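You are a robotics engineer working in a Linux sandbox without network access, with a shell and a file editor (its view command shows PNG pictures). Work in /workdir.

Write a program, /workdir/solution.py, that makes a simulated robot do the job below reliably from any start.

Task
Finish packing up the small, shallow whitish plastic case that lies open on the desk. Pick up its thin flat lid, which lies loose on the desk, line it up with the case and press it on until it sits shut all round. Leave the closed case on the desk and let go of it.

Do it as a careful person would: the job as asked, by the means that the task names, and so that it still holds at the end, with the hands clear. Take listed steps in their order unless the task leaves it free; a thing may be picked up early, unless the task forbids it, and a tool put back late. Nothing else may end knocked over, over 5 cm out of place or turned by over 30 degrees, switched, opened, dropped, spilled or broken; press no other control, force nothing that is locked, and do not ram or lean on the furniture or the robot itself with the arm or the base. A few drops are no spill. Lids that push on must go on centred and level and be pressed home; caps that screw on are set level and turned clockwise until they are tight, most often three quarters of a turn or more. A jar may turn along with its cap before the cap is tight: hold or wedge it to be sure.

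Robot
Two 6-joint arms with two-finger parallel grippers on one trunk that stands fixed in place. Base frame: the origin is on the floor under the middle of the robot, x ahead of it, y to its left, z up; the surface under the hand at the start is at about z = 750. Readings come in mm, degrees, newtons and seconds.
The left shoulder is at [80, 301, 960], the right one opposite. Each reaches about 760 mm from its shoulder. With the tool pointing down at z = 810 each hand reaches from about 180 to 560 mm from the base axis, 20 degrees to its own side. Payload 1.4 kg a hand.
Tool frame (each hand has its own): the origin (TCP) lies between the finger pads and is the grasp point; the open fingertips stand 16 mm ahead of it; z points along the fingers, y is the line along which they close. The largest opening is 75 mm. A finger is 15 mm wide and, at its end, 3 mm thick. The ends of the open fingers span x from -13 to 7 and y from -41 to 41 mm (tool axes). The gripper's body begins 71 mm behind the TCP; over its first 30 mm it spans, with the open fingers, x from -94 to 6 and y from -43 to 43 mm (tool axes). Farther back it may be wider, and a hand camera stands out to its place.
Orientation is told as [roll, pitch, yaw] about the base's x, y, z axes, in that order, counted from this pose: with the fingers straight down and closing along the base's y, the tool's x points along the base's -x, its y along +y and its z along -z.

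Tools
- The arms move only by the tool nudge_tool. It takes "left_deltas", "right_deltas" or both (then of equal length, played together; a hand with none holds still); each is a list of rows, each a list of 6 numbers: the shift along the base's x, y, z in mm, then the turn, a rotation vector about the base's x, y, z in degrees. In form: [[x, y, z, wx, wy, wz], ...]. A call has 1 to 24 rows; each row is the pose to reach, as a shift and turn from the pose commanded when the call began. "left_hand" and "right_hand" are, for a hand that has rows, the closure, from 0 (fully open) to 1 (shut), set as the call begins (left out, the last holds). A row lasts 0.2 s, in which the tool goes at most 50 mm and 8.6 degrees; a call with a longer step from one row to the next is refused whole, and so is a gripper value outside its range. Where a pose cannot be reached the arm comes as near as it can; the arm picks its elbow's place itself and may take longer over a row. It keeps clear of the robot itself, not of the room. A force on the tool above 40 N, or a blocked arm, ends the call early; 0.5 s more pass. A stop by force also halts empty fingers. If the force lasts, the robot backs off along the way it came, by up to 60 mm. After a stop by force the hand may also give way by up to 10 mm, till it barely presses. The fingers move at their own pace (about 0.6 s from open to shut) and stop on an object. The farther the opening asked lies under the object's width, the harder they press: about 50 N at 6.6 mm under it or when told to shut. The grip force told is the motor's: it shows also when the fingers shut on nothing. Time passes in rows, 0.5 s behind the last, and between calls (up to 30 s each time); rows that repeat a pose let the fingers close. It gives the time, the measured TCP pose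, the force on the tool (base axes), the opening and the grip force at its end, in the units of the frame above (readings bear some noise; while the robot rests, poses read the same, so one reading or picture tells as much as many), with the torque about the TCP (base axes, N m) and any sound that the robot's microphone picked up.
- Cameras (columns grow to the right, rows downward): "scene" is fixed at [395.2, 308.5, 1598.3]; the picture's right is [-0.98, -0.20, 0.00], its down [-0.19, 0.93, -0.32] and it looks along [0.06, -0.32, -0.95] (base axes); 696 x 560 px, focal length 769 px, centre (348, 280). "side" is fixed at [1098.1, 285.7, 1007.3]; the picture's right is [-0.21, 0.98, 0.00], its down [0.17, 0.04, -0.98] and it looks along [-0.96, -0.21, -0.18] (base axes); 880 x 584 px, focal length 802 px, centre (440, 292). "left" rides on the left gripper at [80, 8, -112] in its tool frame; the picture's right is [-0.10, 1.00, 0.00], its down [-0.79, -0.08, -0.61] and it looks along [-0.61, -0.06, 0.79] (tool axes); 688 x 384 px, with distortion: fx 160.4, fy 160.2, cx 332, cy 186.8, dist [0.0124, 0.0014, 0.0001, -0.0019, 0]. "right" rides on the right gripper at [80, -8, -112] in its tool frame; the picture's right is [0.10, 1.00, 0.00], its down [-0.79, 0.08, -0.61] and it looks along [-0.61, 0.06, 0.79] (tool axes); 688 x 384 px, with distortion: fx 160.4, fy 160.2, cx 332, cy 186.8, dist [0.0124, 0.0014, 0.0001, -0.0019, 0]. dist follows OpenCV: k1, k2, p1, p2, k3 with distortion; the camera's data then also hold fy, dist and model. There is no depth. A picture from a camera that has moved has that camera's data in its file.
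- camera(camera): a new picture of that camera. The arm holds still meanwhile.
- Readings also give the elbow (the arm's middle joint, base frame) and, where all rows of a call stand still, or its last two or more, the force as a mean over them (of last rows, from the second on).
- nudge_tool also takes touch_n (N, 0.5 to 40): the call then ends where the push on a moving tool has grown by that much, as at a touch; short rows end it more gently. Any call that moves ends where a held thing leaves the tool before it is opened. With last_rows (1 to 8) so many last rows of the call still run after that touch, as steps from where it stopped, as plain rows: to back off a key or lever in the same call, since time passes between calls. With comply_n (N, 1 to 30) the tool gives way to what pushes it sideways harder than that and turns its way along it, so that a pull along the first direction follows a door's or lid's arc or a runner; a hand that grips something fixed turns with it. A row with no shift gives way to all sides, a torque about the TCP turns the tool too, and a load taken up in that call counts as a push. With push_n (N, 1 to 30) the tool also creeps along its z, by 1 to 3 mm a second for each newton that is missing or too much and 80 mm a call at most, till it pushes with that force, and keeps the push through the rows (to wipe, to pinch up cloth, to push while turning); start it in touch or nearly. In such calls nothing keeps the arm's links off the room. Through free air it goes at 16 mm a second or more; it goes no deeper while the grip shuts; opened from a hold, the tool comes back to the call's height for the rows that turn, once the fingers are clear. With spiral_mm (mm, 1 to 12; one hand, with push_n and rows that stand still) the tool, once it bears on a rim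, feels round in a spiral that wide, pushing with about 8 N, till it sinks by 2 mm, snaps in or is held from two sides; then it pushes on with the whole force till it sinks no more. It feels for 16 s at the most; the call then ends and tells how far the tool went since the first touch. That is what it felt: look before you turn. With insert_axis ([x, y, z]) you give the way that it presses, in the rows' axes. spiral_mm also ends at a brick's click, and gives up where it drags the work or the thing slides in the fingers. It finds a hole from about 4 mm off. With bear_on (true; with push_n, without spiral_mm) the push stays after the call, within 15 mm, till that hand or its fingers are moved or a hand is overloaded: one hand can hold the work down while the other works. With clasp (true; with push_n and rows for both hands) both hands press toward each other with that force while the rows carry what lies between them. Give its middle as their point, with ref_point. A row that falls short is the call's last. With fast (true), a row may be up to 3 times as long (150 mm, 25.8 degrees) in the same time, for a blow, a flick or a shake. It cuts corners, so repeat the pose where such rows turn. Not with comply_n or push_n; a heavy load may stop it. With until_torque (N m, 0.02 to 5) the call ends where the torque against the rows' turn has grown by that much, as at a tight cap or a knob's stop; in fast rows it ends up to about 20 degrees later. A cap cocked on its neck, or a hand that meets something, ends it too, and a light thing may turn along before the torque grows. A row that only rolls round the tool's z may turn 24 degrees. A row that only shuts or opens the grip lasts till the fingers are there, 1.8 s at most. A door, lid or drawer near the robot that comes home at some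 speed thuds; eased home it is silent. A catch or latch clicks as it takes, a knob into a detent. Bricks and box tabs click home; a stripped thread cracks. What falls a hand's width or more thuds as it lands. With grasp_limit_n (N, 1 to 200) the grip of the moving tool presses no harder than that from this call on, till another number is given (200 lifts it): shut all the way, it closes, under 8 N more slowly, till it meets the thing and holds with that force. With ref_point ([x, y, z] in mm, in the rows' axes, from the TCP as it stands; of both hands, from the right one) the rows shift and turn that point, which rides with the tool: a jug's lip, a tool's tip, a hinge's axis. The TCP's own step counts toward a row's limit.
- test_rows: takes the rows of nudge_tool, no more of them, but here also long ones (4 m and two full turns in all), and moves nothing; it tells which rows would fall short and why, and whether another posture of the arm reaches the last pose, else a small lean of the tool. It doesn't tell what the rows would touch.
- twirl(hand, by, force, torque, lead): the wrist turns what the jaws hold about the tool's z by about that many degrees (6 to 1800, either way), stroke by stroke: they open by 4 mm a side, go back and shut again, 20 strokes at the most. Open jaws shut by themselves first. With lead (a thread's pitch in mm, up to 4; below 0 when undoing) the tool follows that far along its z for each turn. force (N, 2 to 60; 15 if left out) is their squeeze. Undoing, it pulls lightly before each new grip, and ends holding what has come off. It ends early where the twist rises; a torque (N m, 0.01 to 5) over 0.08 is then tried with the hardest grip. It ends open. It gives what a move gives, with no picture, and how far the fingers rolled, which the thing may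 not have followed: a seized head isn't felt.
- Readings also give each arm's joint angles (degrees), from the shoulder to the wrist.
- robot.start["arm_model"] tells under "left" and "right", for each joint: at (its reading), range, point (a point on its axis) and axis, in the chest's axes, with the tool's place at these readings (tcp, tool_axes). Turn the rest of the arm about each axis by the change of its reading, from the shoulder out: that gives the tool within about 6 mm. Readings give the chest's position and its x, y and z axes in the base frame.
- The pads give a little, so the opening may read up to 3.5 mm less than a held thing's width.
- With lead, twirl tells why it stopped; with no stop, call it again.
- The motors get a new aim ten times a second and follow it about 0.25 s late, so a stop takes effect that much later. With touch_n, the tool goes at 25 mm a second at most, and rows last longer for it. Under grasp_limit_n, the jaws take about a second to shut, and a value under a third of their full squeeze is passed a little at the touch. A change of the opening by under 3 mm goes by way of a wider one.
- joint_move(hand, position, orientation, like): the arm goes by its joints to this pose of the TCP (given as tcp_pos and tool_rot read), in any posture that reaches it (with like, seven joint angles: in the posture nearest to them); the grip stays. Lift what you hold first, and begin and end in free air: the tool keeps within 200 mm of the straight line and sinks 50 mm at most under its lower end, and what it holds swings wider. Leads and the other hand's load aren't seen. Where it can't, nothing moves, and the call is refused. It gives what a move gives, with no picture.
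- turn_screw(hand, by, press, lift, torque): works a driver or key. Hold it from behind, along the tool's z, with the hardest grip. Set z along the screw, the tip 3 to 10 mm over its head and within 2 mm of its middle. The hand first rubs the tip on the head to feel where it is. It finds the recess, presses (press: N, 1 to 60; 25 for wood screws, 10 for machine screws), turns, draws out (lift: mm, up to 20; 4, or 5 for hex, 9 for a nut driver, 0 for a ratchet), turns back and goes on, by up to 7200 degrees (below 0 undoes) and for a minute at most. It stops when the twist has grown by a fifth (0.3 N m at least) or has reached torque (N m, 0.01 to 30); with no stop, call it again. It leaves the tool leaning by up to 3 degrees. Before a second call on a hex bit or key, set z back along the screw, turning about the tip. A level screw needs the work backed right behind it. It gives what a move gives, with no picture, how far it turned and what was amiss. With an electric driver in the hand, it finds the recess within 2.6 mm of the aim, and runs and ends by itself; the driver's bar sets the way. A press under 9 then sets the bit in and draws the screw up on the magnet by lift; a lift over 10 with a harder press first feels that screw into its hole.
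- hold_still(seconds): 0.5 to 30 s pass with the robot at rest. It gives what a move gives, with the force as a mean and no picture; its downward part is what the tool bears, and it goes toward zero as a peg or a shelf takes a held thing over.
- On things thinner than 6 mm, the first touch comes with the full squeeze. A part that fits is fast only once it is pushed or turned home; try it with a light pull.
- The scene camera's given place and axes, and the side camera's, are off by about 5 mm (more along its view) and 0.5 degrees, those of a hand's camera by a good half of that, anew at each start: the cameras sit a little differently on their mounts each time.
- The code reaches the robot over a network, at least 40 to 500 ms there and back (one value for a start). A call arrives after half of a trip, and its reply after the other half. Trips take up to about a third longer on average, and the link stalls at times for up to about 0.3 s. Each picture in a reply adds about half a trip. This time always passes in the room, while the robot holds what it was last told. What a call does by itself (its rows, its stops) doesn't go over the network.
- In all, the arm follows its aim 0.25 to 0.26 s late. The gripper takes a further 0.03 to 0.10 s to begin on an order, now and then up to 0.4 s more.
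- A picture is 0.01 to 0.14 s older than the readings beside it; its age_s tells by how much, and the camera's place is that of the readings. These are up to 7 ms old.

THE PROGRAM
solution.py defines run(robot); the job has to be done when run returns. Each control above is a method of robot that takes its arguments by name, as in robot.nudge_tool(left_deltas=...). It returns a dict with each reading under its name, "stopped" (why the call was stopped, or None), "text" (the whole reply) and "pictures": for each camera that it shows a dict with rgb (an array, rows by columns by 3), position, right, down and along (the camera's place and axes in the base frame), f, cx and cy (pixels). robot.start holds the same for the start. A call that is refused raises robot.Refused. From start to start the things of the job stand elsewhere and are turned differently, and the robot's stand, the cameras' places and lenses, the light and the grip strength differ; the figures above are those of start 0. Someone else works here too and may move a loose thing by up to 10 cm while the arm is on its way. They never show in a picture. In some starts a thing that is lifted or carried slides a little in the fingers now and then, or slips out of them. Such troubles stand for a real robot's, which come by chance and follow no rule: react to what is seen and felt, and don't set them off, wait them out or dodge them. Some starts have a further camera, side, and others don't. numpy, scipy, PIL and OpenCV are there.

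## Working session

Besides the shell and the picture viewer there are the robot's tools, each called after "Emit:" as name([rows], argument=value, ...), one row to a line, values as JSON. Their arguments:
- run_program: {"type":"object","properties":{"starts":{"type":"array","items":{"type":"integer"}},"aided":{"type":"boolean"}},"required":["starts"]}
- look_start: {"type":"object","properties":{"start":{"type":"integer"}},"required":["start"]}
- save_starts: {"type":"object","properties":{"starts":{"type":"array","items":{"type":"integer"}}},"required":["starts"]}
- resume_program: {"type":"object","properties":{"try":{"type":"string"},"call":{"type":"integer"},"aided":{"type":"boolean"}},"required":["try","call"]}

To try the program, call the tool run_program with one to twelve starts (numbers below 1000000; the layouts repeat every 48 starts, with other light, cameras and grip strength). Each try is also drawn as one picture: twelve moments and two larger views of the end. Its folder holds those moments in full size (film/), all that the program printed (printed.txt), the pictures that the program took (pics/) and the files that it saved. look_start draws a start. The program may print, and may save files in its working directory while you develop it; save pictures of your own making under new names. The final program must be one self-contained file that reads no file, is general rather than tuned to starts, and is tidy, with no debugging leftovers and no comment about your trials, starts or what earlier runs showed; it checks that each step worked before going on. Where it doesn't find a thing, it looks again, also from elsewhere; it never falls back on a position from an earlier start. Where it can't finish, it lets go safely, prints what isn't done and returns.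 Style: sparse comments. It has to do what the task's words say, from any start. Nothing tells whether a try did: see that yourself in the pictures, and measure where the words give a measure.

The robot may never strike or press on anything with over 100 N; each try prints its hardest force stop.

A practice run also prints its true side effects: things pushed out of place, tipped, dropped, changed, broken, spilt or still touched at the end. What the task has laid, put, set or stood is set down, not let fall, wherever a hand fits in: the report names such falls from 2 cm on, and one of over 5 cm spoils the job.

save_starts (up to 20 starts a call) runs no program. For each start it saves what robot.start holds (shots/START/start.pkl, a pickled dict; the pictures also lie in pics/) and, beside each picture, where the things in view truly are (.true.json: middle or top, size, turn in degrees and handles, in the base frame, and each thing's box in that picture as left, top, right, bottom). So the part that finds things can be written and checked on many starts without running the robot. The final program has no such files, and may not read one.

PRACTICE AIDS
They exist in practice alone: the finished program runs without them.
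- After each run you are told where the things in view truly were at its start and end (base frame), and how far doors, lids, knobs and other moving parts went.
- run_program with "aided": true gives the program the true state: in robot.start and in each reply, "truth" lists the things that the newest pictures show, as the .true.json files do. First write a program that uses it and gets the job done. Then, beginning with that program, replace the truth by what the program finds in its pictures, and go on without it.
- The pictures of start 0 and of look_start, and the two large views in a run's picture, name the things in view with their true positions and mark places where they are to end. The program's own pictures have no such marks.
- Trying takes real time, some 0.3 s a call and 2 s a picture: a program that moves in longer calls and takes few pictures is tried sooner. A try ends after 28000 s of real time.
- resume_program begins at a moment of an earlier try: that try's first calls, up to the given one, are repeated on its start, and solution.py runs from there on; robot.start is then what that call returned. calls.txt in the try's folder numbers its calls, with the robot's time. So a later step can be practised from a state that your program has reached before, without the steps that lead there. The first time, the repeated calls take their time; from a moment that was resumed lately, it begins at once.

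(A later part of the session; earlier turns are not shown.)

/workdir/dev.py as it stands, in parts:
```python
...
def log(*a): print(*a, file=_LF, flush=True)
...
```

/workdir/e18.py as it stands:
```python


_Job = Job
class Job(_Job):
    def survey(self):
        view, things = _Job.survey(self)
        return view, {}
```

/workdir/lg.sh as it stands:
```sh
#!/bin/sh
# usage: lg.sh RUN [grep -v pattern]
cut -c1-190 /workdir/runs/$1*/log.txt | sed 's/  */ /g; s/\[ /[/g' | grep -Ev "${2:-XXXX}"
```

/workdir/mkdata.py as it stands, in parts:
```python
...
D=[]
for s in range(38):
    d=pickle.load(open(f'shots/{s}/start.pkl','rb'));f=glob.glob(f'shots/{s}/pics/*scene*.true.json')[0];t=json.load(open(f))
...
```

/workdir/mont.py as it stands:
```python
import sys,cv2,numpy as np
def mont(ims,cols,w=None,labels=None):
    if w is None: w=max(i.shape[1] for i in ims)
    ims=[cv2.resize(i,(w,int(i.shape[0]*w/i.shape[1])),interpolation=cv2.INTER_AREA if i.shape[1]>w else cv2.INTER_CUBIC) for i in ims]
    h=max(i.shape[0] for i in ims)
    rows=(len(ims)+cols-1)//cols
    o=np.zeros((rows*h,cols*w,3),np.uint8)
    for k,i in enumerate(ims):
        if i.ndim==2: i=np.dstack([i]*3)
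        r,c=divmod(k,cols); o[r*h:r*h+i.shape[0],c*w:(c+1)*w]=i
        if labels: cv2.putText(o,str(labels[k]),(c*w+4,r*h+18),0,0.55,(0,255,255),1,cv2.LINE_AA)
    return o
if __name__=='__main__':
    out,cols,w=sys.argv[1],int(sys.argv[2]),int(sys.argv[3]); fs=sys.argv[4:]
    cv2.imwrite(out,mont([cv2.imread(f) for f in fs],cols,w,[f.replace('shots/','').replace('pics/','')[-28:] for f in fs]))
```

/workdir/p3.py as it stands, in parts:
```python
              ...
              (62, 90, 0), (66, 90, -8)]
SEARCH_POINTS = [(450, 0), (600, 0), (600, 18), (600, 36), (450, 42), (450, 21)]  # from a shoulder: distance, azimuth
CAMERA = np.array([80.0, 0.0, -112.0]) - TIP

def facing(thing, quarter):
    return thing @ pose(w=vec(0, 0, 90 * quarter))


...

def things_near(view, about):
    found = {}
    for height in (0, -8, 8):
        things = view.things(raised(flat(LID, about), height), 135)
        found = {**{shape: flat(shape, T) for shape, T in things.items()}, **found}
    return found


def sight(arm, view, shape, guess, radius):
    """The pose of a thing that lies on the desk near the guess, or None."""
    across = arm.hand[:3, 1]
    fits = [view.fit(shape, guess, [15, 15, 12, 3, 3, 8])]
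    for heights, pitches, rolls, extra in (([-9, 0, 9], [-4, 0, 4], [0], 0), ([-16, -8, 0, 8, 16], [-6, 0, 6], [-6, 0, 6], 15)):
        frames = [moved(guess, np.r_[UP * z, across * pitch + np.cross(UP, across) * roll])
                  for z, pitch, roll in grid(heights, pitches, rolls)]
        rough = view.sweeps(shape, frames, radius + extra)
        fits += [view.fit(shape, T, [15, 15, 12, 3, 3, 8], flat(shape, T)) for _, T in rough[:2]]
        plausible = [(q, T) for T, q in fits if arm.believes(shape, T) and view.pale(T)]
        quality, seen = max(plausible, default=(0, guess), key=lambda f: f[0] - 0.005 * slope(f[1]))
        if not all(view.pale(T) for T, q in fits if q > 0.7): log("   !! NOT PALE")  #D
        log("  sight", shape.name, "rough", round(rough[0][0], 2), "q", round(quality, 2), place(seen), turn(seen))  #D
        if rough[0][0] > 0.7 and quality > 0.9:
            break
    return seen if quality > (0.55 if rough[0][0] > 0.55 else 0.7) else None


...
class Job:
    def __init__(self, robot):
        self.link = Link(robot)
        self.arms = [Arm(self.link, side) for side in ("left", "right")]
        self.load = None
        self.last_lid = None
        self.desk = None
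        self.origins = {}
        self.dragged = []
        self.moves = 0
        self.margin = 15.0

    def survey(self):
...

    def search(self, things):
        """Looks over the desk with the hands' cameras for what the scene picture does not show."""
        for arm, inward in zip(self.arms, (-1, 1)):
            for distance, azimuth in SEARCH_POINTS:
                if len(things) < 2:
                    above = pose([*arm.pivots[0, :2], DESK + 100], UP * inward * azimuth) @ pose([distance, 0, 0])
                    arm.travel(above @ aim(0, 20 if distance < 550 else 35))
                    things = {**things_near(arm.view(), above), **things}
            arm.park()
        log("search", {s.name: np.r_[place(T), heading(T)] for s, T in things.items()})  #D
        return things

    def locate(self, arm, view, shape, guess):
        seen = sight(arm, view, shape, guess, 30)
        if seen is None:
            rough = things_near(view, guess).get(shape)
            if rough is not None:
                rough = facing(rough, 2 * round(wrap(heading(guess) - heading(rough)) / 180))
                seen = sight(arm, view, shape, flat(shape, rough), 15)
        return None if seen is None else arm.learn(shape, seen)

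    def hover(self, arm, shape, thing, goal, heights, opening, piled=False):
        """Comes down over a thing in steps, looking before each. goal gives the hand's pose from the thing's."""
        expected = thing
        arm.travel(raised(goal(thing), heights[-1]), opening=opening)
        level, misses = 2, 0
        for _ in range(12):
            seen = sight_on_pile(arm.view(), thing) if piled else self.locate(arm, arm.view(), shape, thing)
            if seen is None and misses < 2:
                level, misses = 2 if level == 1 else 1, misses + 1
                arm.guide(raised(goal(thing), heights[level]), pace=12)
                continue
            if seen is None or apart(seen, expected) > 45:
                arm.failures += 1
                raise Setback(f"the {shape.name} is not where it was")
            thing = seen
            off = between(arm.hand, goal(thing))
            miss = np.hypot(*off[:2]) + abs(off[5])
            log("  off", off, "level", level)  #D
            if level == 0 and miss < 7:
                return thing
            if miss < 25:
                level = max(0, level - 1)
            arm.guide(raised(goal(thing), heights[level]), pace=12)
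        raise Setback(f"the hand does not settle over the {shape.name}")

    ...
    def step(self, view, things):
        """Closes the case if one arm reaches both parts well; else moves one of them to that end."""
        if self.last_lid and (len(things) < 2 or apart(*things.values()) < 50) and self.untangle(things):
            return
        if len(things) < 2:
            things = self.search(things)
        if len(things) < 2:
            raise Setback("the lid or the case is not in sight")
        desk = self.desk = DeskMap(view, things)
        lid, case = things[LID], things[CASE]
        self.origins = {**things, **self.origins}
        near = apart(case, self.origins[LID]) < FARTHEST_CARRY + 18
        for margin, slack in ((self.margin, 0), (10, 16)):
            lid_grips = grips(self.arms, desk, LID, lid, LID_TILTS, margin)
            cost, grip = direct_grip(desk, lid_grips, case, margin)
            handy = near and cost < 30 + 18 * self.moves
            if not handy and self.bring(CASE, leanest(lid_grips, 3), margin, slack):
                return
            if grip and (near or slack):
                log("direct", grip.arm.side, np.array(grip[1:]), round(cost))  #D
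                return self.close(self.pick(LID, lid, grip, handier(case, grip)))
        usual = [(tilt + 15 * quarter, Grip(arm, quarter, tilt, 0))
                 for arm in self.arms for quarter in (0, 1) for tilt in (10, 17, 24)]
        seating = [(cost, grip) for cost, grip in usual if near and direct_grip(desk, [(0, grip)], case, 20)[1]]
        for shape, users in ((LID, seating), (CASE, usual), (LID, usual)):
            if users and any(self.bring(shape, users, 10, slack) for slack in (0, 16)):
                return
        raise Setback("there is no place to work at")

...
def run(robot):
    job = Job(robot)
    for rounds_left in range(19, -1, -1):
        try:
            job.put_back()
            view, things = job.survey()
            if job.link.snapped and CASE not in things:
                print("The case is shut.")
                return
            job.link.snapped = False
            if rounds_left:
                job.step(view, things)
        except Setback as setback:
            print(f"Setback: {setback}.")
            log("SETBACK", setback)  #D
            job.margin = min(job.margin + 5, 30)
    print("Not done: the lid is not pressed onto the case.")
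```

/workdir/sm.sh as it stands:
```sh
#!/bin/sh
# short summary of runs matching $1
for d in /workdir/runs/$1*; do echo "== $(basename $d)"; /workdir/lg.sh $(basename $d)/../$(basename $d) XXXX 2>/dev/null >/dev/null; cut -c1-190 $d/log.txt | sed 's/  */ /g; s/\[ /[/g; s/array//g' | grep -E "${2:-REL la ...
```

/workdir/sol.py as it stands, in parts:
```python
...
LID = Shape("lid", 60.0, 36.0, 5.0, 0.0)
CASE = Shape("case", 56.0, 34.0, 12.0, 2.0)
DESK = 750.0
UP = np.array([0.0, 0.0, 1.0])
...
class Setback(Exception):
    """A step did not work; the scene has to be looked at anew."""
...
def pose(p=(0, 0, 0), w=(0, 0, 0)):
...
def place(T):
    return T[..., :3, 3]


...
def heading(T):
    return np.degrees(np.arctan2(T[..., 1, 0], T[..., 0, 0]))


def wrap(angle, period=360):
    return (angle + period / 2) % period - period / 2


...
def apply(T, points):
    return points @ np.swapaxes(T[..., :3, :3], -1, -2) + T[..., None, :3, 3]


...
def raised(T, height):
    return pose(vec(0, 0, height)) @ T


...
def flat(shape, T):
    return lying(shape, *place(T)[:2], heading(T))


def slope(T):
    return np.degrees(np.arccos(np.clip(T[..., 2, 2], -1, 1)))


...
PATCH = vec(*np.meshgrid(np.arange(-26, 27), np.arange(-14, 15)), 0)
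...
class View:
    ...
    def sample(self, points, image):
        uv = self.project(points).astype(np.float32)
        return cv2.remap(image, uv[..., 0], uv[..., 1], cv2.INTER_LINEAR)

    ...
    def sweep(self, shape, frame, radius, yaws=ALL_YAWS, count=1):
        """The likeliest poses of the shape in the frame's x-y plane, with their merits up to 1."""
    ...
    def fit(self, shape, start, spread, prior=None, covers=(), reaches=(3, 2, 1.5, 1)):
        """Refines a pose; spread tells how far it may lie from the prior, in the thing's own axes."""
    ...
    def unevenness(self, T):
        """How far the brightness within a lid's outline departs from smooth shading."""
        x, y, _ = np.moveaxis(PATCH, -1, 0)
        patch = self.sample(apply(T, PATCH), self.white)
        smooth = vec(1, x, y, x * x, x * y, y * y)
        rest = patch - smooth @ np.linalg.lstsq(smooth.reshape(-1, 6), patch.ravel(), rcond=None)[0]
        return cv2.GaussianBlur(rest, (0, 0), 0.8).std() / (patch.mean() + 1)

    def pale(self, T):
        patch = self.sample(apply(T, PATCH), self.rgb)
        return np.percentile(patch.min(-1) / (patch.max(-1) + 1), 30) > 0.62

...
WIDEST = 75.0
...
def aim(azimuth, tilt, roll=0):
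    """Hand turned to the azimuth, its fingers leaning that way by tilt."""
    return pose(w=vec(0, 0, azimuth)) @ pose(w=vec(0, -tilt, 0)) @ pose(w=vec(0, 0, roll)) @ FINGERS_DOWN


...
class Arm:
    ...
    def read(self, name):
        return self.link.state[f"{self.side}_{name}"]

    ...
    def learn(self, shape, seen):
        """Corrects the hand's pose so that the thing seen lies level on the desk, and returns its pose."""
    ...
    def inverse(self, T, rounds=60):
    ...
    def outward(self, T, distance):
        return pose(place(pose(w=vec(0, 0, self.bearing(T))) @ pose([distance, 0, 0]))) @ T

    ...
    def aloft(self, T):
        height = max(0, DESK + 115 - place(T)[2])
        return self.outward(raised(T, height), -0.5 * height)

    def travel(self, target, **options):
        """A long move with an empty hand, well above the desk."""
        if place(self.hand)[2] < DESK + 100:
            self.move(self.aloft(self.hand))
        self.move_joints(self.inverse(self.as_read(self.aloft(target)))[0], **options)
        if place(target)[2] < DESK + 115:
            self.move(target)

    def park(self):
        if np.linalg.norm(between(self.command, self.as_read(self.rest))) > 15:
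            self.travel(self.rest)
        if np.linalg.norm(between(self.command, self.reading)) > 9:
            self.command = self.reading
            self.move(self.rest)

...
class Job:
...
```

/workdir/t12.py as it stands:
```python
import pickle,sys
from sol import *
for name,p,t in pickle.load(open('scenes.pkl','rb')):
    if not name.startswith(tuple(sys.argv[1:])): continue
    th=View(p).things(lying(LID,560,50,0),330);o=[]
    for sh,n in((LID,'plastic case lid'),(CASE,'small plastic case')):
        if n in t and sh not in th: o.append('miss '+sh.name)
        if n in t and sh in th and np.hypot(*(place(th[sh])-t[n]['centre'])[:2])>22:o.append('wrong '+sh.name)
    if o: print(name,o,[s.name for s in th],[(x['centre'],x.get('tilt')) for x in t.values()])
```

Emit:
run_program(starts=[21,14,26], aided=true)

```text
start 21: the program ran to its end; ended at 1348 s after 757 calls; force stops 0; side effects: none; picture: runs/036_start21/film.png
truly, at the start (base frame, mm): small plastic case middle [605.0, 269.0, 756.0], turned 8.0 degrees; plastic case lid middle [474.0, 21.0, 752.0], turned -135.0 degrees; pen middle [573.0, -148.0, 755.0], turned -65.0 degrees; stubby screwdriver middle [629.0, -78.0, 766.0], turned -25.0 degrees; right control key middle [709.0, -205.0, 775.0], slid to -0.0 (shut 0.0, open 4.0); menu key middle [723.0, -187.0, 775.0], slid to -0.0 (shut 0.0, open 4.0)
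truly, at the end (base frame, mm): small plastic case middle [605.0, 269.0, 756.0], turned 8.0 degrees; kitchen scale middle [283.0, -523.0, 759.0], turned -135.0 degrees; kitchen scale tare button middle [183.0, -501.0, 769.0], slid to -0.0 (shut 0.0, open 2.0); cereal bowl middle [530.0, -474.0, 784.0], turned -135.0 degrees; drive dock middle [481.0, -622.0, 776.0], turned -135.0 degrees; computer mouse middle [651.0, -325.0, 769.0], turned -129.0 degrees
truly, parts that move: right control key slides from 0 (shut) to 4 (open) mm: -0 at the start, -0 to -0 on the way, -0 at the end; menu key slides from 0 (shut) to 4 (open) mm: -0 at the start, -0 to -0 on the way, -0 at the end; dock copy button slides from 0 (shut) to 2 (open) mm: -0 at the start, -0 to -0 on the way, -0 at the end; dock power button slides from 0 (shut) to 2 (open) mm: -0 at the start, -0 to -0 on the way, -0 at the end; left control key slides from 0 (shut) to 4 (open) mm: -0 at the start, -0 to -0 on the way, -0 at the end; system key slides from 0 (shut) to 4 (open) mm: -0 at the start, -0 to -0 on the way, -0 at the end; left alt key slides from 0 (shut) to 4 (open) mm: -0 at the start, -0 to -0 on the way, -0 at the end; left shift key slides from 0 (shut) to 4 (open) mm: -0 at the start, -0 to -0 on the way, -0 at the end
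Setback: the lid or the case is not in sight.
Setback: the lid or the case is not in sight.
Setback: the lid or the case is not in sight.
Setback: the lid or the case is not in sight.
Setback: the lid or the case is not in sight.
Setback: the lid or the case is not in sight.
Setback: the lid or the case is not in sight.
Setback: the lid or the case is not in sight.
Setback: the lid or the case is not in sight.
Setback: the case is not where it was.
Setback: the case is not where it was.
Setback: the lid or the case is not in sight.
Setback: the case is not where it was.
Setback: the lid or the case is not in sight.
Setback: the lid or the case is not in sight.
Setback: the lid or the case is not in sight.
Setback: the lid or the case is not in sight.
Setback: the lid or the case is not in sight.
Not done: the lid is not pressed onto the case.

start 14: the program ran to its end; ended at 619 s after 357 calls; force stops 0; side effects: none; picture: runs/036_start14/film.png
truly, at the start (base frame, mm): small plastic case middle [549.0, 185.0, 756.0], turned -164.0 degrees; plastic case lid middle [509.0, -14.0, 752.0], turned -135.0 degrees; pen middle [608.0, -184.0, 755.0], turned -65.0 degrees
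truly, at the end (base frame, mm): small plastic case middle [430.0, 2.0, 756.0], turned -131.0 degrees; kitchen scale tare button middle [219.0, -537.0, 769.0], slid to -0.0 (shut 0.0, open 2.0); kitchen scale middle [318.0, -559.0, 759.0], turned -135.0 degrees; cereal bowl middle [566.0, -509.0, 784.0], turned -135.0 degrees; drive dock middle [516.0, -658.0, 776.0], turned -135.0 degrees
truly, parts that move: dock copy button slides from 0 (shut) to 2 (open) mm: -0 at the start, -0 to -0 on the way, -0 at the end; dock power button slides from 0 (shut) to 2 (open) mm: -0 at the start, -0 to -0 on the way, -0 at the end; left control key slides from 0 (shut) to 4 (open) mm: -0 at the start, -0 to -0 on the way, -0 at the end; system key slides from 0 (shut) to 4 (open) mm: -0 at the start, -0 to -0 on the way, -0 at the end; left alt key slides from 0 (shut) to 4 (open) mm: -0 at the start, -0 to -0 on the way, -0 at the end; space key slides from 0 (shut) to 4 (open) mm: -0 at the start, -0 to -0 on the way, -0 at the end; x key slides from 0 (shut) to 4 (open) mm: -0 at the start, -0 to -0 on the way, -0 at the end; z key slides from 0 (shut) to 4 (open) mm: -0 at the start, -0 to -0 on the way, -0 at the end
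Setback: the case is out of reach for this grip on the lid.
The case is shut.

start 26: the program ran to its end; ended at 1476 s after 865 calls; force stops 0; side effects: none; picture: runs/036_start26/film.png
truly, at the start (base frame, mm): small plastic case middle [735.0, 99.0, 756.0], turned 98.0 degrees; plastic case lid middle [509.0, -14.0, 752.0], turned -135.0 degrees; pen middle [608.0, -184.0, 755.0], turned -65.0 degrees; stubby screwdriver middle [665.0, -113.0, 766.0], turned -25.0 degrees
truly, at the end (base frame, mm): small plastic case middle [735.0, 99.0, 756.0], turned 98.0 degrees; kitchen scale tare button middle [218.0, -537.0, 769.0], slid to -0.0 (shut 0.0, open 2.0); kitchen scale middle [318.0, -559.0, 759.0], turned -135.0 degrees; cereal bowl middle [566.0, -509.0, 784.0], turned -135.0 degrees; drive dock middle [516.0, -658.0, 776.0], turned -135.0 degrees
truly, parts that move: kitchen scale tare button slides from 0 (shut) to 2 (open) mm: -0 at the start, -0 to -0 on the way, -0 at the end; dock copy button slides from 0 (shut) to 2 (open) mm: -0 at the start, -0 to -0 on the way, -0 at the end; dock power button slides from 0 (shut) to 2 (open) mm: -0 at the start, -0 to -0 on the way, -0 at the end; left control key slides from 0 (shut) to 4 (open) mm: -0 at the start, -0 to -0 on the way, -0 at the end; system key slides from 0 (shut) to 4 (open) mm: -0 at the start, -0 to -0 on the way, -0 at the end; left alt key slides from 0 (shut) to 4 (open) mm: -0 at the start, -0 to -0 on the way, -0 at the end; space key slides from 0 (shut) to 4 (open) mm: -0 at the start, -0 to -0 on the way, -0 at the end; x key slides from 0 (shut) to 4 (open) mm: -0 at the start, -0 to -0 on the way, -0 at the end
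Setback: the lid or the case is not in sight.
Setback: the lid or the case is not in sight.
Setback: the lid or the case is not in sight.
Setback: the lid or the case is not in sight.
Setback: the lid or the case is not in sight.
Setback: the case is not where it was.
Setback: the lid or the case is not in sight.
Setback: the lid or the case is not in sight.
Setback: the lid or the case is not in sight.
Setback: the lid or the case is not in sight.
Setback: the lid or the case is not in sight.
Setback: the lid or the case is not in sight.
Setback: the lid or the case is not in sight.
Setback: the lid or the case is not in sight.
Setback: the lid or the case is not in sight.
Setback: the lid or the case is not in sight.
Setback: the lid or the case is not in sight.
Setback: the lid or the case is not in sight.
Setback: the lid or the case is not in sight.
Not done: the lid is not pressed onto the case.
```

```bash
cd /workdir; ./sm.sh 036 'search|SETB|reloc|drag' | cut -c1-110 | uniq -c | head -50; python3 - <<'E'
import pickle,cv2,numpy as np
from mont import mont
ims=[];lab=[]
for r in ('21','26'):
    P=pickle.load(open(f'runs/036_start{r}/pics.pkl','rb'))
    for i in range(1,7):
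        _,cam,st=P[i];ims.append(st['pictures'][cam]['rgb'][:260,130:560,::-1]);lab.append(f'{r}:{i}')
H=np.vstack([np.hstack(ims[k:k+3]) for k in range(0,12,3)])
cv2.imwrite('v/c.png',H)
E
```

```text
      1 == 036_start14
      1 search {'case': ([551.8, 179.8, 762. , 16. ]), 'lid': ([511.9, -25.1, 755. , 44. ])}
      1 relocate case left [3. 12. -0.] [525. 105. 762.] 67.23992639937036
      1 search {'case': ([525.7, 110.1, 762. , 72. ]), 'lid': ([509.1, -25.1, 755. , 44. ])}
      1 relocate case left [2. 6. -0.] [495. 90. 762.] 84.22180526076362
      1 search {'lid': ([507.6, -26.4, 755. , 44. ]), 'case': ([482.8, 80.2, 762. , 80. ])}
      1 relocate case right [0. 45. -9.] [435. 45. 762.] 42.60935410084169
      1 search {'lid': ([508.4, -24.3, 755. , 44. ]), 'case': ([439.4, 51.9, 762. , 43. ])}
      1 SETBACK the case is out of reach for this grip on the lid
      1 search {'lid': ([502.6, -28.5, 755. , 44. ]), 'case': ([440. , 51.2, 762. , 43. ])}
      1 relocate case right [0. 24. -0.] [420. 30. 762.] 42.50551565392784
      1 search {'lid': ([502.6, -28.5, 755. , 44. ]), 'case': ([419.2, 37.3, 762. , 40. ])}
      1 relocate case right [0. 12. -0.] [420. 15. 762.] 41.18055981573673
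      1 search {'lid': ([504.7, -30.6, 755. , 44. ]), 'case': ([418.5, 16.1, 762. , 40. ])}
      1 relocate case left [3. 6. -0.] [420. -15. 762.] 48.80871342170028
      1 search {'lid': ([506.2, -25. , 755. , 44. ]), 'case': ([429.3, -5.5, 762. , 48. ])}
      1 == 036_start21
      1 search {'lid': ([480.7, 15.2, 755. , 43. ])}
      1 SETBACK the lid or the case is not in sight
      1 search {'lid': ([481.5, 15.9, 755. , 43. ])}
      1 SETBACK the lid or the case is not in sight
      1 search {'lid': ([480.7, 15.2, 755. , 43. ])}
      1 SETBACK the lid or the case is not in sight
      1 search {'lid': ([480.7, 15.2, 755. , 43. ])}
      1 SETBACK the lid or the case is not in sight
      1 search {'lid': ([481.5, 15.9, 755. , 43. ])}
      1 SETBACK the lid or the case is not in sight
      1 search {'lid': ([480.7, 15.2, 755. , 43. ])}
      1 SETBACK the lid or the case is not in sight
      1 search {'lid': ([481.5, 15.9, 755. , 43. ])}
      1 SETBACK the lid or the case is not in sight
      1 search {'lid': ([480.7, 15.2, 755. , 43. ])}
      1 SETBACK the lid or the case is not in sight
      1 search {'lid': ([481.5, 15.9, 755. , 43. ])}
      1 SETBACK the lid or the case is not in sight
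      1 search {'case': ([744.9, -220.4, 762. , 54. ]), 'lid': ([480.7, 15.2, 755. , 43. ])}
      1 drag case
      1 search {'case': ([752.8, -197.9, 762. , 158. ]), 'lid': ([480.7, 15.2, 755. , 43. ])}
      1 drag case
      1 SETBACK the case is not where it was
      1 search {'case': ([744.9, -205.8, 762. , 155. ]), 'lid': ([481.5, 15.9, 755. , 43. ])}
      1 drag case
      1 SETBACK the case is not where it was
      1 search {'lid': ([480.7, 15.2, 755. , 43. ])}
      1 SETBACK the lid or the case is not in sight
      1 search {'case': ([753.7, -80.4, 762. , 63. ]), 'lid': ([480.7, 15.2, 755. , 43. ])}
      1 drag case
      1 SETBACK the case is not where it was
      1 search {'lid': ([481.4, 16.2, 755. , 38. ])}
      1 SETBACK the lid or the case is not in sight
```

View /workdir/v/c.png

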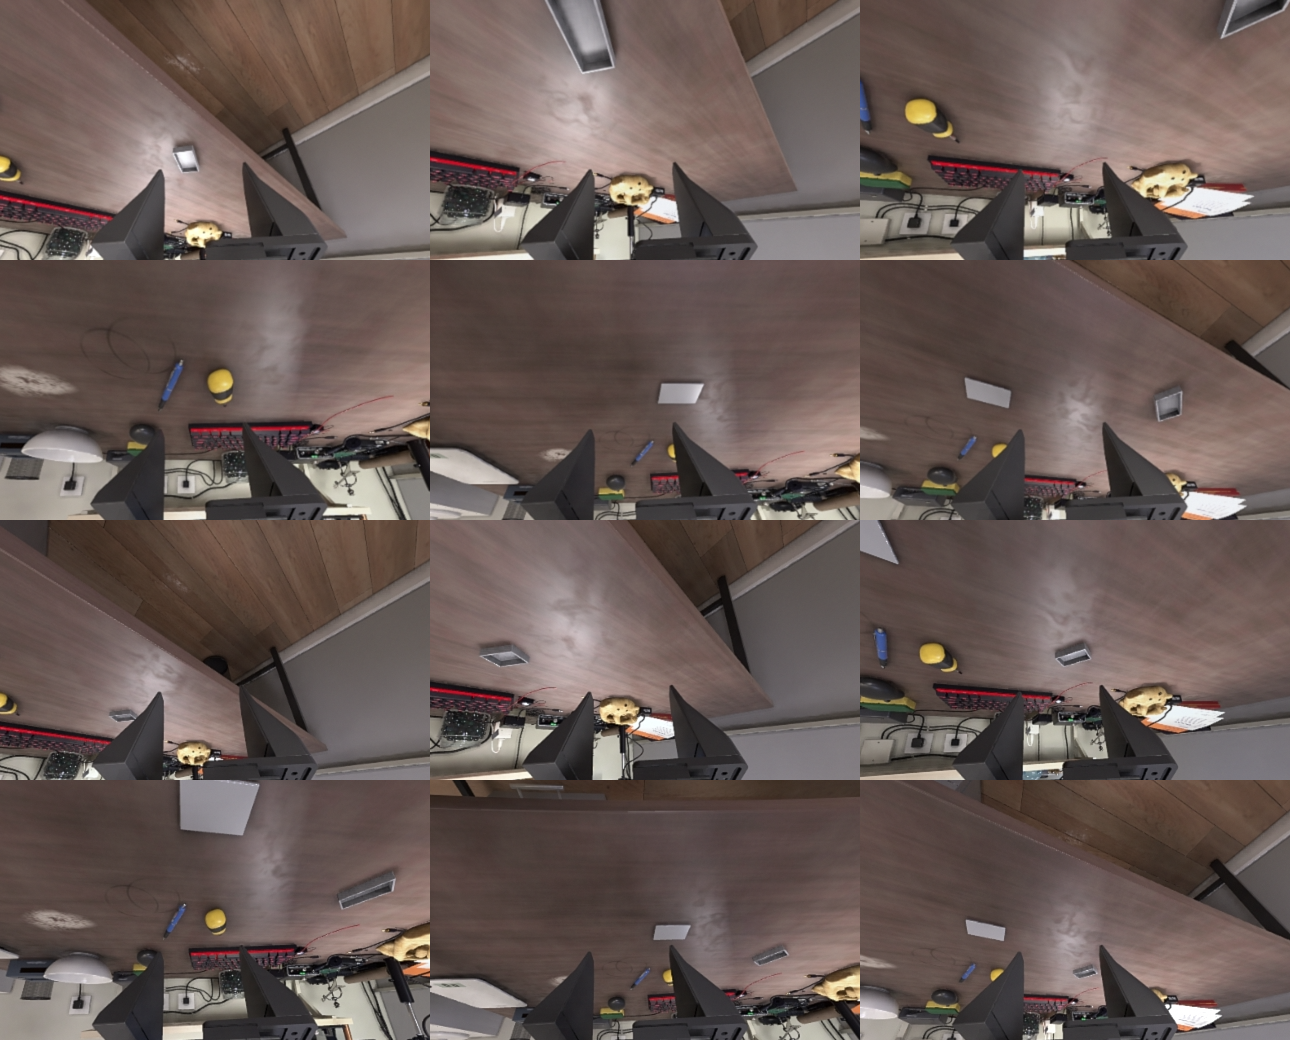

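```bash
cd /workdir && cat > t16.py <<'E'
# candidates of the new things_near on recorded hand pictures
import pickle,glob,re,numpy as np
from multiprocessing import Pool
from sol import *
cv2.setNumThreads(1)
def work(a):
    d,idx=a;out=[];last={}
    P=pickle.load(open(d+'/pics.pkl','rb'))
    for i,cam,st in P:
        last.update({('lid' if 'lid' in x['name'] else 'case'):x for x in st.get('truth',[]) if 'case' in x['name']})
        if i in idx and cam in('left','right'):
            v=View(st['pictures'][cam]);fw=v.pose[:3,2]*[1,1,0];fw/=np.linalg.norm(fw);about=pose(place(v.pose)+70*fw)
            rel={n:np.array([(x['centre']-place(v.pose))@fw,(x['centre']-place(v.pose))@np.cross(UP,fw),place(v.pose)[2]-750]) for n,x in last.items()}
            C=[]
            for shape in(CASE,LID):
                rough=[f for h in(0,-12,12) for f in v.sweep(shape,raised(flat(shape,about),h),190,count=2)]
                for merit,T in sorted(rough,key=lambda f:-f[0])[:4]:
                    T,q=v.fit(shape,T,[15,15,12,3,3,8])
                    e={n:np.hypot(*(place(T)-x['centre'])[:2]) for n,x in last.items()};n=min(e,key=e.get) if e else None
                    p=v.sample(apply(T,PATCH),v.rgb)
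                    C.append((shape.name,n if n and e[n]<45 else 'none',merit,q,np.percentile(p.min(-1)/(p.max(-1)+1),30),v.unevenness(T),slope(T),place(T)[2]-750))
            out.append((d[5:],i,rel,C))
    return out
if __name__=='__main__':
    J=[('runs/036_start21',range(1,13)),('runs/036_start26',range(1,13)),('runs/036_start14',range(1,30)),('runs/030_start7',range(7,22))]
    P=pickle.load(open('runs/036_start21/pics.pkl','rb'));L=open('runs/036_start21/log.txt').read().split('\n')
    J.append(('runs/036_start21',[int(re.match(r'\s+\[pic (\d+)',L[k-1]).group(1)) for k,l in enumerate(L) if l.startswith("search {'case") and '[pic' in L[k-1]]+list(range(120,140))))
    pickle.dump(sum(Pool(2).map(work,J,1),[]),open('t16.pkl','wb'))
E
time python3 t16.py; cat > t16b.py <<'E'
import pickle,numpy as np
np.set_printoptions(precision=2,suppress=True,linewidth=200)
R=pickle.load(open('t16.pkl','rb'))
for sh in('case','lid'):
  for tr in('case','lid','none'):
    A=np.array([c[2:] for r in R for c in r[3] if c[0]==sh and c[1]==tr])
    if sh!=tr and len(A): print(sh,'on',tr,len(A));print(A[np.argsort(-A[:,1])[:4]])
for sh in('case','lid'):
    rows=[]
    for r in R:
        if sh in r[2] and np.hypot(r[2][sh][0]-70,r[2][sh][1])<200:
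            c=max([c[2:] for c in r[3] if c[0]==sh and c[1]==sh],key=lambda c:c[1],default=(0,)*6);rows.append((*np.round(r[2][sh]),*c[:4]))
    print(sh);print(np.array(sorted(rows))[::1 if sh=='case' else 2])
E
python3 t16b.py
```

```text
case on lid 12
[[ 0.24  0.59  0.96  0.11  1.21 12.76]
 [ 0.24  0.55  0.96  0.11  7.4  -2.5 ]
 [ 0.46  0.38  0.74  0.27  3.23 27.95]
 [ 0.4   0.35  0.75  0.13  7.46  2.07]]
case on none 256
[[ 0.87  0.91  0.64  0.43  2.44 27.02]
 [ 0.82  0.86  0.47  0.44  5.69 -4.08]
 [ 0.79  0.86  0.47  0.44  5.8  -3.82]
 [ 0.83  0.86  0.64  0.41  3.05 29.22]]
lid on case 57
[[ 1.    1.    0.91  0.06  1.73  2.74]
 [ 1.    1.    0.91  0.06  1.69  2.86]
 [ 0.97  0.99  0.92  0.09  4.69 -0.28]
 [ 0.98  0.99  0.9   0.13  8.96  3.31]]
lid on none 192
[[  0.57   0.97   0.97   0.02   4.21 -48.76]
 [  0.7    0.9    0.5    0.36   1.8   22.76]
 [  0.78   0.89   0.54   0.33   7.17  19.74]
 [  0.8    0.89   0.57   0.32   0.44  26.17]]
case
[[  14.     90.    160.      0.      0.      0.      0.  ]
 [  16.   -190.    157.      0.      0.      0.      0.  ]
 [  21.    121.    160.      0.      0.      0.      0.  ]
 [  23.    -63.    162.      0.      0.      0.      0.  ]
 [  35.   -122.    164.      0.      0.      0.      0.  ]
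 [  36.     37.    166.      0.      0.      0.      0.  ]
 [  44.    -35.    160.      0.      0.      0.      0.  ]
 [  56.    134.    169.      0.      0.      0.      0.  ]
 [  57.    135.    166.      0.      0.      0.      0.  ]
 [  58.    135.    165.      0.34    0.38    0.77    0.45]
 [  85.    -36.    164.      0.63    0.84    0.95    0.22]
 [  86.      1.    135.      0.92    1.      0.89    0.14]
 [  87.    -36.    165.      0.72    0.86    0.95    0.18]
 [  87.     -3.    158.      0.9     1.      0.9     0.1 ]
 [  90.      2.    191.      0.87    1.      0.91    0.1 ]
 [  96.     -0.    185.      0.92    1.      0.92    0.12]
 [ 103.     -2.    129.      0.8     0.99    0.91    0.13]
 [ 103.     -1.    144.      0.88    0.99    0.91    0.15]
 [ 131.    142.    191.      0.85    1.      0.9     0.13]
 [ 133.    177.    190.      0.84    1.      0.91    0.14]
 [ 150.    174.    174.      0.36    0.41    0.89    0.14]
 [ 151.     11.    130.      0.78    0.88    0.94    0.2 ]
 [ 153.     12.     79.      0.95    1.      0.91    0.24]
 [ 157.      7.     91.      0.93    1.      0.91    0.23]
 [ 160.     72.    198.      0.95    0.97    0.92    0.12]
 [ 165.   -112.    196.      0.75    1.      0.92    0.14]
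 [ 171.    -18.    131.      0.88    1.      0.94    0.19]
 [ 176.      0.    191.      0.79    0.92    0.91    0.14]
 [ 195.    -25.    175.      0.67    0.84    0.9     0.13]
 [ 216.    -24.    196.      0.91    0.97    0.96    0.14]
 [ 217.    -24.    196.      0.9     0.94    0.95    0.14]
 [ 241.     24.    169.      0.94    1.      0.93    0.18]]
lid
[[  26.   -145.    169.      0.      0.      0.      0.  ]
 [  28.   -144.    166.      0.      0.      0.      0.  ]
 [  37.     12.    168.      0.      0.      0.      0.  ]
 [  41.    184.    168.      0.      0.      0.      0.  ]
 [  45.      1.     79.      0.      0.      0.      0.  ]
 [  60.    137.    168.      0.      0.      0.      0.  ]
 [  65.    -39.    131.      0.      0.      0.      0.  ]
 [  68.   -161.    162.      0.49    0.51    0.92    0.29]
 [  72.   -162.    160.      0.52    0.55    0.92    0.26]
 [  81.    -45.    174.      0.79    0.66    0.9     0.18]
 [  86.      9.    167.      1.      0.77    0.95    0.  ]
 [  88.     10.    160.      1.      0.93    0.93    0.  ]
 [ 157.     72.    198.      1.      1.      0.96    0.01]
 [ 162.   -109.    197.      1.      1.      0.96    0.01]
 [ 164.   -110.    197.      1.      1.      0.96    0.01]
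 [ 185.    -91.    198.      0.93    0.98    0.95    0.02]
 [ 197.    102.    197.      1.      1.      0.94    0.  ]
 [ 206.     72.    199.      0.94    1.      0.94    0.01]
 [ 208.   -125.    198.      0.99    1.      0.92    0.01]
 [ 211.     39.    135.      0.68    0.73    0.92    0.1 ]
 [ 212.   -125.    191.      0.89    1.      0.92    0.01]
 [ 213.     71.    191.      0.93    1.      0.93    0.01]]
real	4m33.433s
user	8m15.153s
sys	0m9.284s
```

```bash
cd /workdir && python3 - <<'E'
s=open('p3.py').read()
a=s.index('def things_near');b=s.index('def sight(arm')
s=s[:a]+'''def spot(view, shape, about):
    """The pose of the thing if it shows beyond doubt anywhere round about, else None."""
    rough = [f for z in (0, -12, 12) for f in view.sweep(shape, raised(flat(shape, about), z), 160, count=2)]
    for _, T in sorted(rough, key=lambda f: -f[0])[:4]:
        T, quality = view.fit(shape, T, LOOSE_FIT)
        if (quality > 0.82 and abs(place(T)[2] - DESK - shape.height) < 35
                and view.pale(T) and view.unevenness(T) < (0.3 if shape.wall else 0.03)):
            return flat(shape, T)
    return None


'''+s[b:]
s=s.replace("view.fit(shape, guess, [15, 15, 12, 3, 3, 8])","view.fit(shape, guess, LOOSE_FIT)").replace("view.fit(shape, T, [15, 15, 12, 3, 3, 8], flat","view.fit(shape, T, LOOSE_FIT, flat")
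s=s.replace('''SEARCH_POINTS = [(450, 0), (600, 0), (600, 18), (600, 36), (450, 42), (450, 21)]  # from a shoulder: distance, azimuth
''','''# distance and inward azimuth from a shoulder
SEARCH_POINTS = [(400, 45), (400, 15), (520, 8), (630, 8), (630, 22), (520, 32)]
LOOSE_FIT = [15, 15, 12, 3, 3, 8]
''')
a=s.index('    def search(self');b=s.index('    def hover(self')
s=s[:a]+'''    def search(self, things):
        """Looks over the desk with the hands' cameras for what the scene picture does not show."""
        things = dict(things)
        for arm, inward in zip(self.arms, (-1, 1)):
            for distance, azimuth in SEARCH_POINTS:
                if len(things) == 2:
                    break
                azimuth = inward * (azimuth + 6 * self.vain_searches)
                above = pose([*arm.pivots[0, :2], DESK + 100], UP * azimuth) @ pose([distance, 0, 0])
                arm.travel(above @ aim(0, 20 if distance < 550 else 35), opening=WIDEST)
                view = arm.view()
                for shape in (LID, CASE):
                    if shape not in things and (seen := spot(view, shape, arm.outward(above, 30))) is not None:
                        things[shape] = seen
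            arm.park()
        log("search", {s.name: np.r_[place(T), heading(T)] for s, T in things.items()})  #D
        if len(things) < 2:
            self.vain_searches += 1
            raise Setback("the lid or the case is not in sight")
        return things

    def locate(self, arm, view, shape, guess):
        seen = sight(arm, view, shape, guess, 30)
        if seen is None and (rough := spot(view, shape, guess)) is not None:
            rough = facing(rough, 2 * round(wrap(heading(guess) - heading(rough)) / 180))
            seen = sight(arm, view, shape, flat(shape, rough), 15)
        return None if seen is None else arm.learn(shape, seen)

'''+s[b:]
s=s.replace('''            things = self.search(things)
        if len(things) < 2:
            raise Setback("the lid or the case is not in sight")
''','''            things = self.search(things)
''')
s=s.replace('''        self.moves = 0
''','''        self.moves = 0
        self.vain_searches = 0
''')
s=s.replace('''            if rounds_left:
                job.step(view, things)
''','''            if not rounds_left or job.vain_searches == 3:
                break
            job.step(view, things)
''')
open('p3.py','w').write(s)
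E
python3 --version; ./mk.sh e18.py; cat p1.py p2.py p3.py | grep -v '#D$' > sol.py; sed -i 's/for s in range(38):/for s in sorted(int(x[6:]) for x in glob.glob("shots\/*")):/' mkdata.py; python3 mkdata.py; python3 t12.py shot9 shot10 shot11 033 034
```

```text
Python 3.13.15
508
shot9 ['miss lid'] ['case'] [([678.0, 217.0, 756.0], 0), ([509.0, -14.0, 752.0], 0)]
shot106 ['miss lid'] ['case'] [([635.0, -23.0, 756.0], 0), ([544.0, -49.0, 752.0], 0)]
shot110 ['miss lid'] ['case'] [([549.0, 185.0, 756.0], 0), ([509.0, -14.0, 752.0], 0)]
shot114 ['miss lid'] ['case'] [([660.0, 60.0, 756.0], 0), ([474.0, -49.0, 752.0], 0)]
033_start29:49 ['miss case'] ['lid'] [([480.0, 67.0, 756.0], 0)]
033_start34:117 ['miss case'] ['lid'] [([528.0, -109.0, 756.0], 0)]
033_start55:38 ['miss case'] ['lid'] [([492.0, 42.0, 756.0], 0)]
033_start57:14 ['miss case'] ['lid'] [([547.0, 80.0, 756.0], 0)]
033_start7:32 ['miss case'] ['lid'] [([493.0, 48.0, 756.0], 0)]
033_start77:39 ['miss case'] ['lid'] [([544.0, 124.0, 756.0], 0)]
033_start78:20 ['miss case'] ['lid'] [([489.0, 3.0, 756.0], 0)]
033_start82:54 ['miss case'] ['lid'] [([502.0, -112.0, 756.0], 0)]
034_start10:14 ['miss case'] ['lid'] [([546.0, -143.0, 756.0], 0)]
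034_start11:16 ['miss case'] ['lid'] [([544.0, -62.0, 756.0], 0)]
034_start2:19 ['miss case'] ['lid'] [([498.0, 38.0, 756.0], 0)]
034_start20:20 ['miss case'] ['lid'] [([483.0, -215.0, 756.0], 0), ([483.0, -215.0, 763.0], 0)]
034_start29:41 ['miss case'] ['lid'] [([475.0, 62.0, 756.0], 0)]
034_start31:36 ['miss case'] ['lid'] [([557.0, 64.0, 756.0], 0)]
034_start34:44 ['miss case'] ['lid'] [([513.0, -108.0, 756.0], 0)]
034_start4:24 ['miss case'] ['lid'] [([423.0, 5.0, 756.0], 0)]
034_start49:21 ['miss case'] ['lid'] [([526.0, -59.0, 756.0], 0)]
034_start5:14 ['miss case'] ['lid'] [([467.0, -136.0, 756.0], 0), ([467.0, -136.0, 763.0], 0)]
034_start79:41 ['miss case'] ['lid'] [([535.0, 30.0, 756.0], 0)]
034_start9:14 ['miss case'] ['lid'] [([469.0, 73.0, 756.0], 0)]
```

Emit:
run_program(starts=[21,26], aided=true)

```text
start 21: the program ran to its end; ended at 548 s after 239 calls; force stops 0; side effects: none; picture: runs/037_start21/film.png
truly, at the start (base frame, mm): small plastic case middle [605.0, 269.0, 756.0], turned 8.0 degrees; plastic case lid middle [474.0, 21.0, 752.0], turned -135.0 degrees; pen middle [573.0, -148.0, 755.0], turned -65.0 degrees; stubby screwdriver middle [629.0, -78.0, 766.0], turned -25.0 degrees; right control key middle [709.0, -205.0, 775.0], slid to -0.0 (shut 0.0, open 4.0); menu key middle [723.0, -187.0, 775.0], slid to -0.0 (shut 0.0, open 4.0)
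truly, at the end (base frame, mm): small plastic case middle [531.0, 138.0, 756.0], turned -16.0 degrees; kitchen scale middle [283.0, -523.0, 759.0], turned -135.0 degrees; kitchen scale tare button middle [183.0, -501.0, 769.0], slid to -0.0 (shut 0.0, open 2.0); dock copy button middle [433.0, -631.0, 802.0], slid to -0.0 (shut 0.0, open 2.0); cereal bowl middle [530.0, -474.0, 784.0], turned -135.0 degrees; drive dock middle [481.0, -622.0, 776.0], turned -135.0 degrees; computer mouse middle [651.0, -325.0, 769.0], turned -129.0 degrees; plastic case lid middle [531.0, 138.0, 763.0], turned 164.0 degrees
truly, parts that move: right control key slides from 0 (shut) to 4 (open) mm: -0 at the start, -0 to -0 on the way, -0 at the end; menu key slides from 0 (shut) to 4 (open) mm: -0 at the start, -0 to -0 on the way, -0 at the end; dock copy button slides from 0 (shut) to 2 (open) mm: -0 at the start, -0 to -0 on the way, -0 at the end; dock power button slides from 0 (shut) to 2 (open) mm: -0 at the start, -0 to -0 on the way, -0 at the end; kitchen scale tare button slides from 0 (shut) to 2 (open) mm: -0 at the start, -0 to -0 on the way, -0 at the end; left control key slides from 0 (shut) to 4 (open) mm: -0 at the start, -0 to -0 on the way, -0 at the end; system key slides from 0 (shut) to 4 (open) mm: -0 at the start, -0 to -0 on the way, -0 at the end; left alt key slides from 0 (shut) to 4 (open) mm: -0 at the start, -0 to -0 on the way, -0 at the end
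Setback: the case is not where it was.
Setback: the left arm does not reach.
Setback: the left arm does not reach.
Setback: the left arm does not reach.
Setback: the left arm does not reach.
Setback: the left arm does not reach.
Setback: the left arm does not reach.
Setback: the left arm does not reach.
Setback: the left arm does not reach.
Setback: the left arm does not reach.
Setback: the left arm does not reach.
The case is shut.

start 26: the program ran to its end; ended at 613 s after 252 calls; force stops 0; side effects: none; picture: runs/037_start26/film.png
truly, at the start (base frame, mm): small plastic case middle [735.0, 99.0, 756.0], turned 98.0 degrees; plastic case lid middle [509.0, -14.0, 752.0], turned -135.0 degrees; pen middle [608.0, -184.0, 755.0], turned -65.0 degrees; stubby screwdriver middle [665.0, -113.0, 766.0], turned -25.0 degrees
truly, at the end (base frame, mm): small plastic case middle [735.0, 99.0, 756.0], turned 98.0 degrees; kitchen scale tare button middle [218.0, -537.0, 769.0], slid to -0.0 (shut 0.0, open 2.0); kitchen scale middle [318.0, -559.0, 759.0], turned -135.0 degrees; cereal bowl middle [566.0, -509.0, 784.0], turned -135.0 degrees; drive dock middle [516.0, -658.0, 776.0], turned -135.0 degrees
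truly, parts that move: kitchen scale tare button slides from 0 (shut) to 2 (open) mm: -0 at the start, -0 to -0 on the way, -0 at the end; dock copy button slides from 0 (shut) to 2 (open) mm: -0 at the start, -0 to -0 on the way, -0 at the end; dock power button slides from 0 (shut) to 2 (open) mm: -0 at the start, -0 to -0 on the way, -0 at the end; left control key slides from 0 (shut) to 4 (open) mm: -0 at the start, -0 to -0 on the way, -0 at the end; system key slides from 0 (shut) to 4 (open) mm: -0 at the start, -0 to -0 on the way, -0 at the end; left alt key slides from 0 (shut) to 4 (open) mm: -0 at the start, -0 to -0 on the way, -0 at the end; left shift key slides from 0 (shut) to 4 (open) mm: -0 at the start, -0 to -0 on the way, -0 at the end; z key slides from 0 (shut) to 4 (open) mm: -0 at the start, -0 to -0 on the way, -0 at the end
Setback: the left arm does not reach.
Setback: the left arm does not reach.
Setback: the left arm does not reach.
Setback: the left arm does not reach.
Setback: the left arm does not reach.
Setback: the left arm does not reach.
Setback: the left arm does not reach.
Setback: the left arm does not reach.
Setback: the left arm does not reach.
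Setback: the left arm does not reach.
Setback: the left arm does not reach.
Setback: the left arm does not reach.
Setback: the left arm does not reach.
Setback: the left arm does not reach.
Setback: the left arm does not reach.
Setback: the left arm does not reach.
Setback: the left arm does not reach.
Setback: the left arm does not reach.
Setback: the left arm does not reach.
Not done: the lid is not pressed onto the case.
```

```bash
cd /workdir; ./lg.sh 037_start26 | sed -n 1,16p | cut -c1-120; ./sm.sh 037_start21 'search|SETB|reloc|drag|direct' | cut -c1-110 | uniq -c | head -30; python3 - <<'E'
import pickle,types
from sol import *
np.set_printoptions(precision=1,suppress=True,linewidth=200)
d=pickle.load(open('shots/26/start.pkl','rb'));job=Job(types.SimpleNamespace(start=d));arm=job.arms[0];print(arm.limits)
for dist,az in SEARCH_POINTS:
    T=pose([*arm.pivots[0,:2],DESK+100],-UP*az)@pose([dist,0,0])@aim(0,20 if dist<550 else 35)
    print(dist,az,arm.inverse(T),arm.inverse(arm.aloft(T)))
E
```

```text
 l t2.9 [272.2 449. 939.2] lag [-0.9 -0.1 -0.8 -0. 0.6 0.1] Fz 0.8 op 74.6
 r t6.1 [274.5 -450.7 938.4] lag [1.5 -1.6 -1.6 -0. 0.5 -0.5] Fz 0.9 op 74.9
 [pic 0 scene t6.1]
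survey {'lid': array([504.1, -15.8, 755. , 45. ]), 'case': array([730.5, 96.3, 762. , 100. ])}
 l t12.6 [334.6 24.8 866.3] lag [-3. 2.3 1.3 0.4 0.4 -0.3] Fz -1.5 op 74.6
 l t13.7 [340.7 18.2 852.3] lag [-2.2 1. 2.3 0.1 0.1 -0.3] Fz 1.1 op 74.6
 [pic 1 left t13.7]
 l t21.0 [440.7 197.8 860.9] lag [1.5 -0.6 -4.1 0.3 0. 0.1] Fz -1.8 op 74.6
 l t22.1 [445.6 196.3 851.9] lag [-0.9 -0.1 1.9 0.2 -0.1 0.1] Fz 1.2 op 74.6
 [pic 2 left t22.1]
 l t29.1 [567.3 228.5 870. ] lag [-0.3 -0.2 5. 0. -0.5 0. ] Fz -0.8 op 74.6
 l t30.2 [572.1 228.8 852.8] lag [-2.9 1.2 2.8 0.1 0.2 0. ] Fz -0.6 op 74.6
 [pic 3 left t30.2]
 l t37.0 [659. 217.5 838.1] lag [-0.3 1.7 0. 0. 0. 0.1] Fz 1.5 op 74.6
SETBACK the left arm does not reach
 l t38.4 [642. 218.9 854.6] lag [-3.7 -0.4 -10.4 0.2 1.1 -0.1] Fz -1.3 op 74.6
      1 == 037_start21
      1 search {'lid': ([468. , 24.9, 755. , 42.4]), 'case': ([609.7, 272. , 762. , 4.8])}
      1 relocate case left [0. 21. -0.] [495. 135. 762.] -20.80278357605153
      1 SETBACK the case is not where it was
     10 SETBACK the left arm does not reach
      1 search {'lid': ([468.2, 22.4, 755. , 42.6]), 'case': ([660.6, 205.1, 762. , -6.7])}
      1 relocate case left [0. 36. -0.] [525. 135. 762.] -19.565295075020938
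      1 search {'lid': ([468.1, 21.1, 755. , 43.2]), 'case': ([528.5, 141. , 762. , 160.7])}
      1 direct left [0. 16. -0.] 40
[[-146.  -86.   28.  -86.    4. -116.]
 [ 171.  116.  173.   86.  176.  116.]]
400 45 (array([ 45. ,  23.3, 102.4,  34.2,  90. ,  -0. ]), np.float64(0.0035898261939028148)) (array([ 45. ,  20.7, 102.6,  36.7,  90. ,  -0. ]), np.float64(0.0017113224648734738))
400 15 (array([ 15. ,  23.3, 102.4,  34.2,  90. ,  -0. ]), np.float64(0.0055595106681119435)) (array([ 15. ,  20.7, 102.6,  36.7,  90. ,  -0. ]), np.float64(0.0018837190126884602))
520 8 (array([ 8. , 51.5, 56. , 52.5, 90. , -0. ]), np.float64(0.0037570978691013595)) (array([ 8. , 48.9, 57.3, 53.8, 90. , -0. ]), np.float64(0.0023060431395626165))
630 8 (array([ 8. , 72.3, 28. , 52.5, 90. , -0. ]), np.float64(62.28889437531631)) (array([ 8. , 69. , 28. , 52.4, 90. , -0. ]), np.float64(35.63526521431086))
630 22 (array([22. , 72.3, 28. , 52.5, 90. , -0. ]), np.float64(62.288894375323245)) (array([22. , 69. , 28. , 52.4, 90. , -0. ]), np.float64(35.63526521431223))
520 32 (array([32. , 51.5, 56. , 52.5, 90. , -0. ]), np.float64(0.001083223366411048)) (array([32. , 48.9, 57.3, 53.8, 90. , -0. ]), np.float64(0.012295775299855916))
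```

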